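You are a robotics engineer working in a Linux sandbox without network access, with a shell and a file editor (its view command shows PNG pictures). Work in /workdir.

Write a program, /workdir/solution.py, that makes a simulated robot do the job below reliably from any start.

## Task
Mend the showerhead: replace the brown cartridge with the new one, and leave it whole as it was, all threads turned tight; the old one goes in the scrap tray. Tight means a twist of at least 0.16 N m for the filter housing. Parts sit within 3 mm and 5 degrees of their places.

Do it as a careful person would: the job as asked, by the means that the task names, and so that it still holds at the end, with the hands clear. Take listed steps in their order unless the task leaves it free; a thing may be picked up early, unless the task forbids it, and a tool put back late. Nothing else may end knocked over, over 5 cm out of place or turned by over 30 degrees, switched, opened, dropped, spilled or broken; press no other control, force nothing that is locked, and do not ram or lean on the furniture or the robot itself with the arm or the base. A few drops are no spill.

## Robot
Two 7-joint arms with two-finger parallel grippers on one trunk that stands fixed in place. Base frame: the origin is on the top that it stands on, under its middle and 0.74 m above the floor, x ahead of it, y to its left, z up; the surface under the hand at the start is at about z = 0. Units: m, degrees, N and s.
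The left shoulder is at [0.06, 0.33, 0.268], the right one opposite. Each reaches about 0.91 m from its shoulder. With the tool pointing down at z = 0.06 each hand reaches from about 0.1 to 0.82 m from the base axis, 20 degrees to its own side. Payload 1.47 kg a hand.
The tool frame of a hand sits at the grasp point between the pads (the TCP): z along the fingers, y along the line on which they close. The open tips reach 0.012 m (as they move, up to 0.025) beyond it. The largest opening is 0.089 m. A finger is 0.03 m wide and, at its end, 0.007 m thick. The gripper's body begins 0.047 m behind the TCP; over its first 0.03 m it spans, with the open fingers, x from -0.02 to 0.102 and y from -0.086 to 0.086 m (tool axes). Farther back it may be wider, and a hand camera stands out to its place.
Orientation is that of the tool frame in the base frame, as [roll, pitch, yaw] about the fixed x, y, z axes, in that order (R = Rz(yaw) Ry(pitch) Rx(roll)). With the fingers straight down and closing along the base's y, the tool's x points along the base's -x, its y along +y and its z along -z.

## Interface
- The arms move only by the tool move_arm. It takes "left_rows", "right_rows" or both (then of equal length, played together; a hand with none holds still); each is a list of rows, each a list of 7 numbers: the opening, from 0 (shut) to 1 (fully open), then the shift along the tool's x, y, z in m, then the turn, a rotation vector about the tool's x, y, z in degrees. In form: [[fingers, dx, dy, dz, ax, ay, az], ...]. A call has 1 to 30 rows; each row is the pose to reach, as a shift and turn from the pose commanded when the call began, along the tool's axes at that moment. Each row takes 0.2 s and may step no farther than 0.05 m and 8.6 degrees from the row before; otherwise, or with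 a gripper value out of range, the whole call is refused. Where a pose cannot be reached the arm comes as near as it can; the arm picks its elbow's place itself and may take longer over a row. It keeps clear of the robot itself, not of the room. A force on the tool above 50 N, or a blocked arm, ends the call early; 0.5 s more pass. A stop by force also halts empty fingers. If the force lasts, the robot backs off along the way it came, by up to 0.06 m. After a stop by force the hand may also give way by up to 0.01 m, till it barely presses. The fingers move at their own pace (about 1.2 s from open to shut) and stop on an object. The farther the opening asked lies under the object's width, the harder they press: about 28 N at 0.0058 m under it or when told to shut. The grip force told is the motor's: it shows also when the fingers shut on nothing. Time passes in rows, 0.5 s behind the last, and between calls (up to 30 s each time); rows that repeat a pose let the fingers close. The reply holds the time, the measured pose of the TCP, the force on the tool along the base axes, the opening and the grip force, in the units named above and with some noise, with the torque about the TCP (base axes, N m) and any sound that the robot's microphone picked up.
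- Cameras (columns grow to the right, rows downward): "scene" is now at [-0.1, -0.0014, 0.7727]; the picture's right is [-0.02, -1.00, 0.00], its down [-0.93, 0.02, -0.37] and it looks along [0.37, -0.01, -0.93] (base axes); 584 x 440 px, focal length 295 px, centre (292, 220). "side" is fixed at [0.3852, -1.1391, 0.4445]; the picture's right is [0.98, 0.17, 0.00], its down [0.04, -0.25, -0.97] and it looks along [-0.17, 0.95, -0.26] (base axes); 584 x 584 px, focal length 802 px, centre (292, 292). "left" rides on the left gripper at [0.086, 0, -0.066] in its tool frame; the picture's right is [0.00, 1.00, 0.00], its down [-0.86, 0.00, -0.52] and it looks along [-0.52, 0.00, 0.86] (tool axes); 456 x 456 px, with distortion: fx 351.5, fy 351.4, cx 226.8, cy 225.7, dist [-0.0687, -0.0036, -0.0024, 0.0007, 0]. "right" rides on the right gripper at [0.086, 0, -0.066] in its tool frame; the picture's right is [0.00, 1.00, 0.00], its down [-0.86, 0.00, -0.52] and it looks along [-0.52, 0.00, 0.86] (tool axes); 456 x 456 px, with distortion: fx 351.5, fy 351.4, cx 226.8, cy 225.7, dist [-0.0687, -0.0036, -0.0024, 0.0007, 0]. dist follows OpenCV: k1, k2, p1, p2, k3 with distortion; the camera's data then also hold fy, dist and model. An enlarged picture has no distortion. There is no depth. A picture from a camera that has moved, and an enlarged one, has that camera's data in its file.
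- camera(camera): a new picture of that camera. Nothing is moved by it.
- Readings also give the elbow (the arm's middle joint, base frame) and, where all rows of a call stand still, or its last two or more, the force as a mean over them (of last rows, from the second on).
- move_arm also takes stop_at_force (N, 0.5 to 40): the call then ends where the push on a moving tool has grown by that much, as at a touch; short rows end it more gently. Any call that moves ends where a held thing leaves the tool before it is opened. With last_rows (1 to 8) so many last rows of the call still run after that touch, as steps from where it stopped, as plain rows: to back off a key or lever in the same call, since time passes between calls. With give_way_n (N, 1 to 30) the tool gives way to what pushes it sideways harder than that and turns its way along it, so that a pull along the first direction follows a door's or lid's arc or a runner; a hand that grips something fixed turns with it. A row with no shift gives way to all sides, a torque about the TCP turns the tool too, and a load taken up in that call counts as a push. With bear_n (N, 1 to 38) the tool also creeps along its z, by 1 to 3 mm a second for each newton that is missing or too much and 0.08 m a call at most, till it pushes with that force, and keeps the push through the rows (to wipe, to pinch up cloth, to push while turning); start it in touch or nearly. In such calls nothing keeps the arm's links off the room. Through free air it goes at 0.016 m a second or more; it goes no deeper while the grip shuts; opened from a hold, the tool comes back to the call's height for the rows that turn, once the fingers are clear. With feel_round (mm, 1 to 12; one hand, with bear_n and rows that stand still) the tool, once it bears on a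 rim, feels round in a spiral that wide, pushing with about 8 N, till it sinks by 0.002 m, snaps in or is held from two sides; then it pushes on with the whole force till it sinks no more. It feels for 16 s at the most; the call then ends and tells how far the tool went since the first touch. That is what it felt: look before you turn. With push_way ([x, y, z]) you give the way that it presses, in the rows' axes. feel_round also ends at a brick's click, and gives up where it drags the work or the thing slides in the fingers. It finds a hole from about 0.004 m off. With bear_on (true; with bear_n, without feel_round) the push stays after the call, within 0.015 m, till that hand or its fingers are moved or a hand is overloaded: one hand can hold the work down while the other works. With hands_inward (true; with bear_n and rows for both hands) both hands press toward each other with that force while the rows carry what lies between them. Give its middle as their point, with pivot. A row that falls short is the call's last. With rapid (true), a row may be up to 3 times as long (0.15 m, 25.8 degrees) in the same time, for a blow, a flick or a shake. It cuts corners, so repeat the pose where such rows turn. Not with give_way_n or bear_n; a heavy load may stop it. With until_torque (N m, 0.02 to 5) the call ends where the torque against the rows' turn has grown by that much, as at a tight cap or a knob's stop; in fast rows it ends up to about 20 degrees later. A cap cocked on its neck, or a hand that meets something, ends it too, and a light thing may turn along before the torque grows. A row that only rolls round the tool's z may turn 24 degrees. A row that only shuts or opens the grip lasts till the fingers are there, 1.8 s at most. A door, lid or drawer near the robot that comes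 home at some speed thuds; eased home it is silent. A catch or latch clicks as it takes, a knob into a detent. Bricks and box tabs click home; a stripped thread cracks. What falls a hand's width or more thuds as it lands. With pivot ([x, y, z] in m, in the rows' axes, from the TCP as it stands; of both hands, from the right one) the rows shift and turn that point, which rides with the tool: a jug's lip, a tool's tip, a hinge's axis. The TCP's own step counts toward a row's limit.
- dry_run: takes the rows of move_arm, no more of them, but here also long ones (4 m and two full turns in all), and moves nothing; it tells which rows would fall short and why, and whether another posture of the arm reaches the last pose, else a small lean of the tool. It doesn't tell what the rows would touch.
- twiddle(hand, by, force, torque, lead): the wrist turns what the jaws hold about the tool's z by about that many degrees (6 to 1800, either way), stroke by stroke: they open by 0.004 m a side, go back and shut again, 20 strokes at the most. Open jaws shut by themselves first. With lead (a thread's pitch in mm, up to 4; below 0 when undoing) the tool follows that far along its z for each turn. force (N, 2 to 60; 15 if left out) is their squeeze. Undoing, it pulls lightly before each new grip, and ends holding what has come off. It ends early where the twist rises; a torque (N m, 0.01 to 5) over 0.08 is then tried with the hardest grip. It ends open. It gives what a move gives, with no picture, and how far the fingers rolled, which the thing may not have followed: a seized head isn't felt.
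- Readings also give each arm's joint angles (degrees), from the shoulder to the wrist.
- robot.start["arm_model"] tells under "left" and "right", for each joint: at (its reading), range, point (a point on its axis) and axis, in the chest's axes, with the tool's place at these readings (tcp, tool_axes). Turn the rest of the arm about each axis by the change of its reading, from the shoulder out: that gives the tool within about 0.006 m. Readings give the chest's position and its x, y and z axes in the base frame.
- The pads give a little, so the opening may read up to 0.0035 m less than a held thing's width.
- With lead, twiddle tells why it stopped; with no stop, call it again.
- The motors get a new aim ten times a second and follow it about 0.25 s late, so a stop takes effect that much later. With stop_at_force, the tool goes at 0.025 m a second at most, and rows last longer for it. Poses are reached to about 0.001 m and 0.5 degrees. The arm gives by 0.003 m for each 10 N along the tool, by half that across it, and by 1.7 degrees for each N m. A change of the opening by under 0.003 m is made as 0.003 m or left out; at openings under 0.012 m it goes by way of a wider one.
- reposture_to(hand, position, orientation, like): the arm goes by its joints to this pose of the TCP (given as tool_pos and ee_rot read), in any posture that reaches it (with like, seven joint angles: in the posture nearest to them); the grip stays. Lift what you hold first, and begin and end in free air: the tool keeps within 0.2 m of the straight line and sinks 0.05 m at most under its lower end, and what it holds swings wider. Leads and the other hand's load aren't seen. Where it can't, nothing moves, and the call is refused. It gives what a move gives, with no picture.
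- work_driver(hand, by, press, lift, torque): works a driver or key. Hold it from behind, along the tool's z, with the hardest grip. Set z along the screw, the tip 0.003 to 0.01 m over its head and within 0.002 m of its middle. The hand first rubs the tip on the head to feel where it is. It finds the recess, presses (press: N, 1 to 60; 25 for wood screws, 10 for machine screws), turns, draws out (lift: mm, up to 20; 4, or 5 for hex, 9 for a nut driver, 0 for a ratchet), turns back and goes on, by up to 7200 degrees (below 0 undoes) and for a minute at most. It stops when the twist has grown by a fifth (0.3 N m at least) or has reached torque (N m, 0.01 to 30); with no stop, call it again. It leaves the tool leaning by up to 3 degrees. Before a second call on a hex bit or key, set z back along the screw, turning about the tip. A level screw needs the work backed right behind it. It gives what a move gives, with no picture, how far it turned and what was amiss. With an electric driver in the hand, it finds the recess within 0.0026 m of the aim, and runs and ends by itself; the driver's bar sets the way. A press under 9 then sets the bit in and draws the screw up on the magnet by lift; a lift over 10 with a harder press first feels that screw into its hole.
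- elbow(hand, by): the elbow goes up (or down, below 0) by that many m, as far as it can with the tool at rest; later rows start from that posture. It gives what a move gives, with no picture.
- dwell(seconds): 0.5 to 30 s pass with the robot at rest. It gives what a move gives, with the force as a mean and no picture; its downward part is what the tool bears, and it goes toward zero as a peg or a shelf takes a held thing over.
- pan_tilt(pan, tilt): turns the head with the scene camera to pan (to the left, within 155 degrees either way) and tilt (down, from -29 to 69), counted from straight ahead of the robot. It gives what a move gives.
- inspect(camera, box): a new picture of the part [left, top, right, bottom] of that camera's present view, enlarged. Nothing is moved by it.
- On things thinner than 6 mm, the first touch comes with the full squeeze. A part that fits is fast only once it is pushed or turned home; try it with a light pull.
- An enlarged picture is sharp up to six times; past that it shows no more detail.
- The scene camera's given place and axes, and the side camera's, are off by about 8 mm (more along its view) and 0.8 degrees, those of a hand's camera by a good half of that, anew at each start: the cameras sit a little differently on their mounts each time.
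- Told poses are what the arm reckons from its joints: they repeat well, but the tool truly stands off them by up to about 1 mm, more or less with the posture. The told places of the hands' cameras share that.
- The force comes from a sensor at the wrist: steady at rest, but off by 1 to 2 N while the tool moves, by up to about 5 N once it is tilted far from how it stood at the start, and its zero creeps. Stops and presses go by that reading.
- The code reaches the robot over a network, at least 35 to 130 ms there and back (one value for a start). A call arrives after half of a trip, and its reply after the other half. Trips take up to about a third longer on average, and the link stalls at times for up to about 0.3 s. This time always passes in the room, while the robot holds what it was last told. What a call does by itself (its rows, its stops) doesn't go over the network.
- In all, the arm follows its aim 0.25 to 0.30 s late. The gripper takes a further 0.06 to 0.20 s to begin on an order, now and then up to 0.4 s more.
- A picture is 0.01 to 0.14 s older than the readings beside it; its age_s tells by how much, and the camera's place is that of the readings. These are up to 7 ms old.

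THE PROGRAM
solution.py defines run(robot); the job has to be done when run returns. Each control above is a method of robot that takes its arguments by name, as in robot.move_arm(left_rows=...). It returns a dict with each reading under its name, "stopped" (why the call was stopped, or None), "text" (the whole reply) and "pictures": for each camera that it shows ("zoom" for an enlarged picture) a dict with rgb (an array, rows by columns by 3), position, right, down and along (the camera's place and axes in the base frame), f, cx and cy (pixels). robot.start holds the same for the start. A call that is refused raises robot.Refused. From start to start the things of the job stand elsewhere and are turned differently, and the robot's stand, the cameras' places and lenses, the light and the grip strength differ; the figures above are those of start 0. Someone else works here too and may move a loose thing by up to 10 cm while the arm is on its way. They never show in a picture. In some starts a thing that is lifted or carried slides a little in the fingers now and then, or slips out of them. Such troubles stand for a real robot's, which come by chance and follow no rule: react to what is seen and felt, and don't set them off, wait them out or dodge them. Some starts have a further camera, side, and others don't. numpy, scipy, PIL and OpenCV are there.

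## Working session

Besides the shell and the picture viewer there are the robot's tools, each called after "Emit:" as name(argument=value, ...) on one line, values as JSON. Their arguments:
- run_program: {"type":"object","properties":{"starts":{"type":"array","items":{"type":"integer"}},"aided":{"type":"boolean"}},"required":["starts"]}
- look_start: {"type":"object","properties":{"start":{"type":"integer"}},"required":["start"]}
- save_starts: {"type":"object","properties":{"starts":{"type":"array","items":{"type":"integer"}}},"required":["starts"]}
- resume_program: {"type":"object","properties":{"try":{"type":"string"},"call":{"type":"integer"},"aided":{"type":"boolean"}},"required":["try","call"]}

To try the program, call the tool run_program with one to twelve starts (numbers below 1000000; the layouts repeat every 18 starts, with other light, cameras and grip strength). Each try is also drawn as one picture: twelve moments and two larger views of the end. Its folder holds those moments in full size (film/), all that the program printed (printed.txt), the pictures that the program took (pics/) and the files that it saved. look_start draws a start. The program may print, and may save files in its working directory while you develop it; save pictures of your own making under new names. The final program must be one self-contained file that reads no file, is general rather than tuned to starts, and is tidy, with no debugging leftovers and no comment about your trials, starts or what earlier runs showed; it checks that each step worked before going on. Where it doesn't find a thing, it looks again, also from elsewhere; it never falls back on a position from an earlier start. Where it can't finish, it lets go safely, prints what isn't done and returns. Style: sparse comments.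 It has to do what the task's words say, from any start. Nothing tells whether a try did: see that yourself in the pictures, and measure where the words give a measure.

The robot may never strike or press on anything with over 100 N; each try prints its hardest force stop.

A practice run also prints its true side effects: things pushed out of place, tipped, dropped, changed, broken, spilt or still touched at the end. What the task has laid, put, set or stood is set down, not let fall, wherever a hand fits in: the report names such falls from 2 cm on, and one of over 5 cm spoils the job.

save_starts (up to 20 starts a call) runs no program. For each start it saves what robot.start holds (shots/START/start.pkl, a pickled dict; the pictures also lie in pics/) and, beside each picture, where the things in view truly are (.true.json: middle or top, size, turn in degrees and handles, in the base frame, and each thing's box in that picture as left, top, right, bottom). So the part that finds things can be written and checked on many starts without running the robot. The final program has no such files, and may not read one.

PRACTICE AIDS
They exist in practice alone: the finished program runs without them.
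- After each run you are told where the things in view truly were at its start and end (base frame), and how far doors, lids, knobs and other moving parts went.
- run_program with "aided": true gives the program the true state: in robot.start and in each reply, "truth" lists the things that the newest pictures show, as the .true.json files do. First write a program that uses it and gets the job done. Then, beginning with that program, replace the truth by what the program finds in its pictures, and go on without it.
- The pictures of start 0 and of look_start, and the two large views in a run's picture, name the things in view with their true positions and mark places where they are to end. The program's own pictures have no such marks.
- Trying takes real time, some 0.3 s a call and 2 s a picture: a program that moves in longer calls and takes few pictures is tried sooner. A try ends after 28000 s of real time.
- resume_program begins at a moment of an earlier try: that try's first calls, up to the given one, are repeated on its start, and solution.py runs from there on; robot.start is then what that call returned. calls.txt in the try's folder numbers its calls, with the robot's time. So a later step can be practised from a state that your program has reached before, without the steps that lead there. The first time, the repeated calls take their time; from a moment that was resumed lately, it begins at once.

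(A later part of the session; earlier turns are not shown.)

View /workdir/runs/045_start113/film.png

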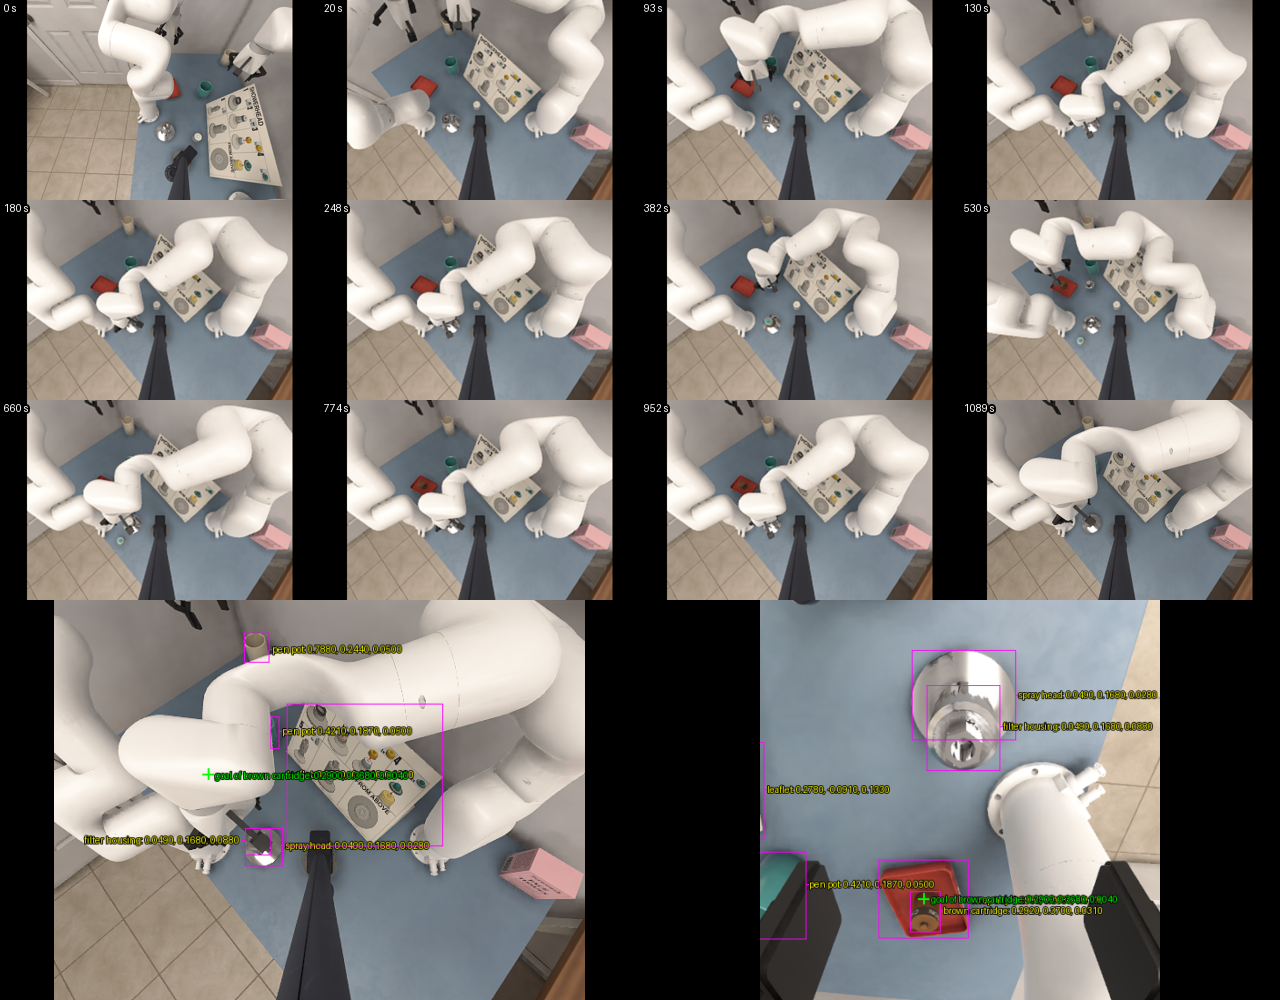

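```bash
cd /workdir && wc -l src/*.py && cat src/a_kin.py src/b_view.py
```

```text
  376 src/a_kin.py
  163 src/b_view.py
  189 src/c_parts.py
  476 src/d_plan.py
  347 src/e_bench.py
  242 src/f_job.py
 1793 total
"""Replace the showerhead's brown cartridge with the new one and put the old one in the scrap tray."""
import copy
import itertools
import math
from contextlib import suppress
from dataclasses import dataclass

import cv2
import numpy as np
from scipy import ndimage
from scipy.optimize import least_squares
from scipy.spatial.transform import Rotation


class Trouble(Exception):
    """A step did not go as planned."""


class Refusal(Trouble):
    """The robot would not make a move."""


class Stuck(Trouble):
    """A part did not come off."""


class Missed(Trouble):
    """The fingers did not close on the part."""


class Lost(Trouble):
    """A part shows nowhere."""


# ---------------------------------------------------------------- geometry
# A pose is [x, y, z, yaw, tilt]: the TCP, the heading of the hand camera's side and the wrist's lean that way.

def spin(axis, deg):
    a = np.radians(np.asarray(deg, float))
    i, j = (axis + 1) % 3, (axis + 2) % 3
    R = np.zeros(a.shape + (3, 3))
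    R[..., axis, axis] = 1
    R[..., i, i] = R[..., j, j] = np.cos(a)
    R[..., j, i] = np.sin(a)
    R[..., i, j] = -R[..., j, i]
    return R


def apply(R, v):
    return (R @ np.asarray(v, float)[..., None])[..., 0]


def flip(R):
    return np.swapaxes(R, -1, -2)


def length(v):
    return np.sqrt((np.asarray(v) ** 2).sum(-1))


def unit(v):
    return v / np.maximum(length(v), 1e-9)[..., None]


def wrap(deg):
    return (deg + 180) % 360 - 180


def heading(deg):
    return np.stack([np.cos(np.radians(deg)), np.sin(np.radians(deg))], -1)


def at_height(xy, z):
    xy = np.asarray(xy, float)
    shape = np.broadcast_shapes(xy.shape[:-1], np.shape(z))
    return np.concatenate([np.broadcast_to(xy, shape + (2,)), np.broadcast_to(z, shape)[..., None]], -1)


def patch(centre, reach, step):
    steps = np.arange(-round(reach / step), round(reach / step) + 1) * step
    return np.stack(np.meshgrid(steps, steps, indexing="ij"), -1) + centre


def pose_at(place, z, yaw, tilt=0.0, back=0.0):
    """The pose over a place, drawn back toward the camera's side."""
    x, y = np.moveaxis(place + back * heading(yaw), -1, 0)
    return np.stack(np.broadcast_arrays(x, y, z, yaw, tilt), -1)


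def attitude(pose):
    return spin(2, pose[..., 3]) @ np.diag([1.0, -1, -1]) @ spin(1, -pose[..., 4])


def between(a, b, step, turn):
    """Evenly spaced poses after a, up to b."""
    d = np.asarray(b, float) - a
    count = max(1, math.ceil(max(length(d[..., :3]).max() / step, length(d[..., 3:]).max() / turn)))
    return [a + d * (i + 1) / count for i in range(count)]


def piecewise(function, items, size=400):
    return np.concatenate([function(some) for some in np.array_split(items, len(items) // size + 1)], -1)


def beads(*capsules):
    """Balls [x, y, z, radius] that fill capsules (end, end, radius)."""
    balls = []
    for a, b, r in capsules:
        count = 1 + math.ceil(math.dist(a, b) / max(r, 0.025))
        balls += [[*p, r] for p in np.linspace(a, b, count)]
    return np.array(balls)


def sized(centres, radii):
    return np.concatenate([centres, np.broadcast_to(radii, centres.shape[:-1] + (1,))], -1)


def gap_to(balls, others):
    """The gap from each ball to the nearest of the others."""
    p, o = balls[..., :3].reshape(-1, 3).astype(np.float32), others[:, :3].astype(np.float32)
    squares = (p * p).sum(1)[:, None] + (o * o).sum(1) - 2 * p @ o.T
    gaps = (np.sqrt(np.maximum(squares, 0)) - others[:, 3].astype(np.float32)).min(1)
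    return gaps.reshape(balls.shape[:-1]) - balls[..., 3]


# ---------------------------------------------------------------- the robot's build

OPENING, PALM, TIPS = 0.089, 0.047, 0.0245
GIVE = np.array([0.00015, 0.00015, 0.0003])
UPPER, FORE, WRIST = np.array([0.0525, 0, 0.293]), np.array([-0.0775, 0, 0.3425]), np.array([-0.076, 0, 0.2468])
TOOL = np.diag([-1.0, -1, 1])
CAMERA, CAMERA_AXES = np.array([0.086, 0, -0.066]), np.array([[0, 1, 0], [-0.86, 0, -0.52], [-0.52, 0, 0.86]])
LINKS = {
    1: beads(((0, .075, 0), (0, .075, .11), .05), ((0, .035, .12), (0, 0, .12), .048), ((0, 0, .17), (0, 0, .17), .048)),
    2: beads(((0, 0, .22), (.026, 0, .256), .048), ((.0525, 0, .293), (.0525, -.08, .293), .047)),
    3: beads(((-.026, -.08, .032), (-.052, -.08, .065), .045), ((-.0775, -.08, .097), (-.0775, 0, .107), .045)),
    4: beads(((0, 0, -.19), (0, 0, -.105), .044), ((0, .013, -.07), (0, .04, 0), .04)),
    5: beads(((0, 0, 0), (-.038, 0, 0), .042), ((-.076, 0, -.015), (-.076, 0, .085), .04)),
}
HAND = beads(*[((0, s * .018, -.13), (0, s * .018, -.08), .034) for s in (1, -1)],
             *[((0, s * .067, -.06), (0, s * .052, -.041), .014) for s in (1, -1)],
             ((.091, 0, -.084), (.091, 0, -.084), .021), ((-.043, 0, -.09), (-.043, 0, -.112), .022),
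             *[((0, s * .04, -.016), (0, s * .038, .008), .014) for s in (1, -1)])
FINGER_BALLS = 4
PEDESTALS = [((.06, y, .03), (.06, y, .28), .05) for y in (.33, -.33)]
MAST = [((0, 0, 0), (0, 0, .04), .048), ((-.07, 0, .1), (.045, 0, .1), .03), ((0, 0, .1), (-.16, 0, .72), .03)]
TRUNK = beads(*PEDESTALS, *MAST)
FEET = [((.06, .33), .065), ((.06, -.33), .065), ((0, 0), .06), ((.045, 0), .04)]
TRUNK_BERTH = beads(*[(a, b, r + .022) for a, b, r in PEDESTALS], *MAST, ((-.15, 0, .77), (-.12, 0, .77), .13))


class Chain:
    """Kinematics of one arm, for arrays of postures."""

    def __init__(self, side, limits):
        self.side, self.limits = side, np.array(limits)
        self.sign = -1 if side == "left" else 1
        self.shoulder = np.array([0.06, -0.33 * self.sign, 0.268])
        self.shells = {k: b * [1, self.sign, 1, 1] for k, b in LINKS.items()} | {6: HAND * [-1, -1, 1, 1]}
        self.link = np.concatenate([[k] * len(b) for k, b in self.shells.items()])

    def frames(self, q):
        R, o, turns, origins = np.eye(3), self.shoulder + np.zeros(q.shape[:-1] + (3,)), [], []
        for i in range(7):
            o = o + R @ {3: UPPER, 4: FORE, 6: WRIST}.get(i, np.zeros(3))
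            R = R @ (spin(1, q[..., i]) if i % 2 else spin(2, self.sign * q[..., i]))
            turns.append(R)
            origins.append(o)
        return turns, origins

    def tool(self, q):
        turns, origins = self.frames(q)
        return origins[6], turns[6] @ TOOL

    def balls(self, q):
        turns, origins = self.frames(q)
        centres = np.concatenate([origins[k][..., None, :] + b[:, :3] @ flip(turns[k]) for k, b in self.shells.items()], -2)
        return sized(centres, np.concatenate([b[:, 3:] for b in self.shells.values()]))

    def slack(self, q):
        return np.minimum(q - self.limits[:, 0], self.limits[:, 1] - q).min(-1)

    def swivel(self, q):
        """How far the elbow has swung from its highest place round the line from shoulder to wrist."""
        elbow, wrist = (point - self.shoulder for point in self.frames(q)[1][3:5])
        cosine = (unit(np.cross(wrist, elbow)) * unit(np.cross(wrist, [0, 0, 1]))).sum(-1)
        return np.degrees(np.arccos(np.clip(cosine, -1, 1)))

    def postures(self, poses, step=6):
        """The postures that reach the poses, each with the number of its pose."""
        q7 = np.arange(-156, 157, step, dtype=float)
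        R6 = (attitude(poses) @ TOOL)[:, None] @ spin(2, -self.sign * q7)
        d = poses[:, None, :3] - R6 @ WRIST - self.shoulder
        lu, lf = length(UPPER), length(FORE)
        with np.errstate(invalid="ignore", divide="ignore"):
            q4 = np.arccos(((d * d).sum(-1) - lu ** 2 - lf ** 2) / (2 * lu * lf))
            q4 += math.atan2(UPPER[0], UPPER[2]) - math.atan2(FORE[0], FORE[2])
            bend = spin(1, np.degrees(q4))
            e1 = unit(UPPER + bend @ FORE)
            e2 = np.broadcast_to([0.0, 1, 0], e1.shape)
            e3, E1 = np.cross(e1, e2), unit(d)
            k = (E1 * R6[..., 1]).sum(-1)
            n = unit(R6[..., 1] - k[..., None] * E1)
            swivel = np.arccos(-(bend[..., 2] * e1).sum(-1) * k / ((bend[..., 2] * e3).sum(-1) * np.sqrt(1 - k * k)))
        found = []
        for way in (1, -1):
            E3 = np.cos(swivel)[..., None] * n + way * np.sin(swivel)[..., None] * np.cross(E1, n)
            S = np.stack([E1, np.cross(E3, E1), E3], -1) @ np.stack([e1, e2, e3], -2)
            M = flip(S @ bend) @ R6
            for lean in (1, -1):
                found.append(np.degrees(np.stack([
                    self.sign * np.arctan2(lean * S[..., 1, 2], lean * S[..., 0, 2]),
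                    lean * np.arccos(np.clip(S[..., 2, 2], -1, 1)),
                    self.sign * np.arctan2(lean * S[..., 2, 1], -lean * S[..., 2, 0]), q4,
                    self.sign * np.arctan2(-M[..., 0, 1], M[..., 1, 1]), np.arctan2(-M[..., 2, 0], M[..., 2, 2]),
                    np.radians(q7) + 0 * q4], -1)))
        q = np.concatenate(found, 1)
        usable = self.slack(q) > 10
        return q[usable], np.nonzero(usable)[0]

    def follow(self, q, pose):
        """The posture that a short straight move to the pose ends in."""
        p, R = pose[..., :3], attitude(pose)
        for _ in range(2):
            turns, origins = self.frames(q)
            axes = np.stack([turns[i][..., 1] if i % 2 else self.sign * turns[i][..., 2] for i in range(7)], -2)
            J = flip(np.concatenate([np.cross(axes, origins[6][..., None, :] - np.stack(origins, -2)), axes], -1))
            error = np.concatenate([p - origins[6], 0.5 * np.cross(flip(turns[6] @ TOOL), flip(R)).sum(-2)], -1)
            q = q + np.degrees(apply(flip(J), np.linalg.solve(J @ flip(J) + 1e-5 * np.eye(6), error[..., None])[..., 0]))
        return q


class Arm(Chain):
    """One arm of the robot, with the pose that it was last told."""

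    def __init__(self, robot, readings, side):
        super().__init__(side, robot.start["arm_model"][side]["range"])
        self.robot, self.readings = robot, readings
        self.opening, self.pose, self.held = OPENING, np.zeros(5), None
        self.tare()

    def read(self, name):
        return np.array(self.readings[f"{self.side}_{name}"])

    @property
    def q(self):
        return self.read("joint angles")

    @property
    def place(self):
        return self.read("tool_pos")

    @property
    def turn(self):
        return Rotation.from_euler("xyz", self.read("ee_rot"), degrees=True).as_matrix()

    @property
    def force(self):
        return self.read("force") - self.zero

    @property
    def twist(self):
        return self.read("ft_torque")[2] - self.rest

    @property
    def holds(self):
        return self.read("grip_force") > 2 and -0.0035 < self.read("finger_gap") - self.held.width < 0.01

    @property
    def body(self):
        return np.concatenate([self.balls(self.q), self.load(self.q)])

    def load(self, q):
        """The balls of what the hand holds, in the postures."""
        if not self.held:
            return np.zeros(q.shape[:-1] + (0, 4))
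        pose = np.array([0, 0, 0, 0, self.held.tilt])
        balls, (place, turn) = self.held.balls(pose), self.tool(q)
        return sized(place[..., None, :] + balls[:, :3] @ attitude(pose) @ flip(turn), balls[:, 3:])

    def call(self, control, **arguments):
        try:
            reply = getattr(self.robot, control)(**arguments)
        except self.robot.Refused as refusal:
            raise Refusal(f"{control} was refused: {refusal}") from None
        self.readings.update(reply)
        return reply

    def tare(self):
        """Take the present force and pose as those of a hand in free air."""
        self.zero, self.rest = self.read("force"), self.read("ft_torque")[2]
        self.sync()

    def sync(self):
        self.aim = self.turn
        yaw = math.degrees(math.atan2(self.aim[0, 1], -self.aim[1, 1]))
        tilt = math.degrees(math.atan2(-self.aim[2, 0], -self.aim[2, 2]))
        place = self.place - self.force * GIVE
        self.pose = np.array([*place, self.pose[3] + wrap(yaw - self.pose[3]), tilt])

    def go(self, goal, step=0.025, turn=8.0, **guard):
        """Move in a straight line. Tells whether the hand got there without a stop."""
        poses = between(self.pose, goal, step, turn)
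        batch = int(160 / max(turn, 8))
        askew = self.aim @ attitude(self.pose).T
        if np.trace(askew) > 2.997:
            askew = np.eye(3)
        for i in range(0, len(poses), batch):
            rows = [[self.opening / OPENING, *(self.aim.T @ (p[:3] - self.pose[:3])).tolist(),
                     *Rotation.from_matrix(self.aim.T @ askew @ attitude(p)).as_rotvec(degrees=True).tolist()]
                    for p in poses[i:i + batch]]
            reply = self.call("move_arm", **{f"{self.side}_rows": rows}, **guard)
            self.pose = poses[i:i + batch][-1]
            self.aim = askew @ attitude(self.pose)
            stopped = reply["stopped"] or "short" in reply["text"]
            if stopped:
                self.sync()
            self.check_load()
            if stopped:
                return False
        return True

    def check_load(self):
        if self.held and not self.holds:
            raise Trouble(f"the {self.held.part.name} slipped out of the fingers")

    def shift(self, x=0.0, y=0.0, z=0.0, yaw=0.0, **options):
        return self.go(self.pose + [x, y, z, yaw, 0], **options)

    def level(self, z, **options):
        return self.shift(z=z - self.pose[2], **options)

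    def reach(self, goal, **options):
        """Move through free air, warily if downward, and take out what error is left."""
        if goal[2] < self.pose[2] - 0.005:
            options["stop_at_force"] = 12
        goal = goal + [0, 0, 0, 360 * round((self.pose[3] - goal[3]) / 360), 0]
        for _ in range(3):
            if not self.go(goal, **options):
                raise Trouble(f"the {self.side} hand was stopped on its way")
            self.tare()
            if length(self.place - goal[:3]) < 0.0005:
                return

    def bear(self, force, lowest):
        """Press down with a force, giving way sideways. Tells whether it was met above the lowest height."""
        for _ in range(20):
            missing = force - self.force[2]
            if abs(missing) < 0.8 + 0.08 * force:
                return True
            if missing > 0 and self.place[2] < lowest:
                break
            sink = np.clip(0.9 * GIVE[2] * missing, -0.003, 0.003)
            self.shift(*0.6 * GIVE[:2] * self.force[:2], -max(sink, 0.002) if self.force[2] < 1 else -sink)
        return False

    def land(self, z, force, depth=0.006):
        """Come down gently on something near the height z; gives the height at which it bears the force, or -1."""
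        if self.level(min(z + 0.014, self.pose[2]), step=0.005, stop_at_force=5):
            self.level(z - depth + 0.002, step=0.0015, stop_at_force=3)
        return self.place[2] if self.bear(force, z - depth) else -1.0

    def grip(self, opening):
        """Drive the fingers to an opening; gives the gap that they come to."""
        self.opening = opening
        self.call("move_arm", **{f"{self.side}_rows": [[opening / OPENING, 0, 0, 0, 0, 0, 0]] * 2})
        return float(self.read("finger_gap"))

    def repose(self, q):
        place, turn = self.tool(q)
        angles = Rotation.from_matrix(turn).as_euler("xyz", degrees=True)
        reply = self.call("reposture_to", hand=self.side, position=place.tolist(), orientation=angles.tolist(), like=q.tolist())
        self.tare()
        self.check_load()
        if reply["stopped"]:
            raise Trouble(f"the {self.side} arm was stopped: {reply['stopped']}")


# ---------------------------------------------------------------- seeing

class View:
    """A picture with its camera's place, and what of it the robot hides."""

    def __init__(self, name, picture):
        self.name = name
        self.lens = np.array([[picture["f"], 0, picture["cx"]], [0, picture.get("fy", picture["f"]), picture["cy"]], [0, 0, 1]])
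        self.place = np.array(picture["position"], float)
        self.axes = np.array([picture["right"], picture["down"], picture["along"]], float)
        self.rgb = np.ascontiguousarray(picture["rgb"], np.uint8)
        if picture.get("dist") is not None:
            self.rgb = cv2.undistort(self.rgb, self.lens, np.array(picture["dist"], float))
        logs = np.log(cv2.GaussianBlur(np.float32(self.rgb), (0, 0), 1.2) + 6)
        red, green, blue = np.moveaxis(logs, -1, 0)
        self.tint = np.dstack([blue - red, 2 * green - red - blue, logs.mean(-1)])
        self.hidden = np.zeros(red.shape, np.float32)
        self.table = None

    def project(self, points):
        p = (points - self.place) @ (self.lens @ self.axes).T
        depth = p[..., 2]
        return np.where(depth[..., None] > 0.02, p[..., :2] / np.maximum(depth, 0.02)[..., None], -1e4), depth

    def sample(self, image, points, outside=0.0):
        pixels = self.project(points)[0].reshape(-1, 2).astype(np.float32)
        padded = np.resize(pixels, (len(pixels) // 1000 + 1, 1000, 2))
        values = cv2.remap(image, padded, None, cv2.INTER_LINEAR, borderValue=(outside,) * 4)
        return values.reshape(-1, *image.shape[2:])[:len(pixels)].reshape(points.shape[:-1] + image.shape[2:])

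    def hide(self, balls):
        for (u, v), depth, radius in zip(*self.project(balls[:, :3]), balls[:, 3]):
            if depth > 0.07:
                cv2.circle(self.hidden, (int(u), int(v)), int(self.lens[0, 0] * radius / depth), 1, -1)

    def shows(self, points):
        return self.sample(self.hidden, points, 1.0) < 0.5

    def tones(self, cells):
        points = at_height(cells, 0)
        return self.sample(self.tint, points)[self.shows(points)]

    def mark_table(self, tone):
        """Count each pixel's tint from the table's tone, and mark the pixels that are like it."""
        self.tint -= np.float32(tone)
        glare = np.clip((cv2.GaussianBlur(np.float32(self.rgb[..., 0]), (0, 0), 1.2) - 220) / 20, 0, 1)
        self.tint[..., 0] -= glare * np.maximum(self.tint[..., 0] + 0.28, 0)
        alike = (length(self.tint[..., :2]) < 0.11) & (self.tint[..., 2] > -0.8) & (self.tint[..., 2] < 0.55)
        self.table = cv2.morphologyEx(np.float32(alike), cv2.MORPH_OPEN, np.ones((3, 3)))


FINGER_EDGES = np.concatenate([np.linspace(a, b, count) * [1, side, 1] for side in (1, -1) for a, b, count in (
    ((.01, .0445, .0114), (-.01, .0445, .0114), 8), ((-.0148, .0445, .0074), (-.0148, .0445, -.007), 10),
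    ((.0151, .047, .0107), (.0151, .05, .0107), 4), ((.0151, .0516, .0087), (.0151, .0516, .003), 5))])


class Mount:
    """How a hand's camera truly sits, found from the outline of the open fingers in its pictures."""

    def __init__(self, arm):
        self.arm, self.masks, self.error = arm, [], np.zeros(6)

    @staticmethod
    def seated(view, error):
        view = copy.copy(view)
        view.place = view.place + 0.0045 * error[:3] @ view.axes
        view.axes = Rotation.from_rotvec(0.45 * error[3:], degrees=True).as_matrix() @ view.axes
        return view

    def correct(self, view):
        light = view.rgb.max(-1)
        blobs = ndimage.label(light < 0.6 * np.median(light))[0]
        corners = np.concatenate([blobs[-30:, 5:20], blobs[-30:, -20:-5]])
        fingers = np.isin(blobs, corners[corners > 0])
        view.hidden = cv2.dilate(np.float32(fingers), np.ones((7, 7)))
        if self.arm.read("finger_gap") > OPENING - 0.0007 and len(self.masks) < 8:
            self.masks.append(fingers)
            inside = np.mean(self.masks, 0) > 0.7
            away = ndimage.distance_transform_edt(~inside) - ndimage.distance_transform_edt(inside)
            away = ndimage.gaussian_filter(away - 0.5 * np.sign(away), 1)
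            edges = self.arm.place + FINGER_EDGES @ self.arm.turn.T

            def misfit(error, noise):
                pixels = self.seated(view, error).project(edges)[0]
                return np.concatenate([ndimage.map_coordinates(away, pixels.T[::-1], order=1, mode="nearest") / noise, error])

            self.error = np.zeros(6)
            for noise in (5, 0.7):
                self.error = least_squares(misfit, self.error, args=(noise,), loss="cauchy", f_scale=2.5).x
        return self.seated(view, self.error)


CELL, TALLEST = 0.01, 0.28
GRID = patch([0, 0], 1.1, CELL)
LEVELS = np.arange(0, 0.42, CELL)


def lookup(field, places):
    return ndimage.map_coordinates(field, np.moveaxis((places - GRID[0, 0]) / CELL, -1, 0), order=1, mode="nearest")


class Room:
    """The table, the walls round it and how high the unknown things on it may be."""

    def __init__(self, views):
        self.bound = np.full(GRID.shape[:2], TALLEST)
        self.top = length(GRID) < 1.1
        for view in views:
            self.carve(view)
        labels, _ = ndimage.label(ndimage.binary_opening(self.bound == 0, iterations=2))
        sizes = np.bincount(labels.ravel())
        centre, size, angle = cv2.minAreaRect(np.float32(GRID[(labels > 0) & (sizes[labels] > 0.05 * sizes[1:].max())]))
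        if size[0] < size[1]:
            size, angle = size[::-1], angle + 90
        self.normals = heading(angle + np.array([90, 270, 0, 180]))
        self.edges = self.normals @ centre + np.repeat(size[::-1], 2) / 2 + CELL
        beyond = GRID @ self.normals.T - self.edges
        self.top = (beyond < 0).all(-1)
        # The floor, unlike the wall, is strongly tinted; it lies beyond the open one of the long edges.
        tints = []
        for edge in (0, 1):
            strip = at_height(GRID[(abs(beyond[..., edge] - 0.1) < 0.05) & (beyond[..., 2:] < -0.2).all(-1)], 0)
            seen = np.concatenate([length(v.sample(v.tint, strip)[v.shows(strip), :2]) for v in views])
            tints.append(np.median(seen) if len(seen) else 0)
        self.front = int(np.argmax(tints))
        self.walls = self.edges + [0, 0, 0.04, 0.04]
        self.walls[self.front] += 0.4
        self.apron = (beyond[..., self.front] > -0.03) & (beyond[..., 2:] < 0).all(-1)
        self.clear([(place, radius + 0.01) for place, radius in FEET])

    def carve(self, view):
        """Whatever lies before a pixel of bare table is air."""
        berth = 11 if view.name == "scene" else 7
        bare = cv2.erode(view.table * (1 - view.hidden), np.ones((berth, berth)), borderValue=0)
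        for z in LEVELS:
            cells = self.top & (self.bound > z)
            self.bound[cells] = np.where(view.sample(bare, at_height(GRID[cells], z)) > 0.9, z, self.bound[cells])

    def clear(self, circles=()):
        """Leave known things (place, radius) out of the map, and work out the distances to the rest."""
        for place, radius in circles:
            self.bound[length(GRID - place) < radius + 0.02] = 0
        height = np.where(self.apron, 0, np.where(self.top, self.bound, TALLEST))
        height[~ndimage.binary_opening(height > 0, np.ones((2, 2)))] = 0
        self.height = ndimage.grey_closing(height, 3)
        self.distance = np.full(GRID.shape[:2] + LEVELS.shape, 9, np.float32)
        for z in np.unique(self.height[self.height > 0]):
            aside = ndimage.distance_transform_edt(self.height < z, CELL)
            away = np.hypot(np.float32(aside[..., None]), np.float32(np.maximum(LEVELS + CELL - z, 0)))
            self.distance = np.minimum(self.distance, away - CELL / 2)
        self.space = ndimage.distance_transform_edt(self.top & (self.height == 0), CELL)

    def gaps(self, balls):
        """The gap from each ball to the unknown things, the walls and the shelf over the table."""
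        x, y, z, radius = np.moveaxis(balls, -1, 0)
        index = [(x - GRID[0, 0, 0]) / CELL, (y - GRID[0, 0, 1]) / CELL, z / CELL]
        things = ndimage.map_coordinates(self.distance, index, order=1, mode="nearest") + np.maximum(z - LEVELS[-1], 0)
        walls = self.walls - balls[..., :2] @ self.normals.T
        back = walls[..., 1 - self.front]
        shelf = np.hypot(np.maximum(back - 0.15, 0), np.maximum(np.where(back < 0.08, 0.57, 0.63) - z, 0))
        return np.minimum(np.minimum(things, shelf), walls.min(-1)) - radius
```

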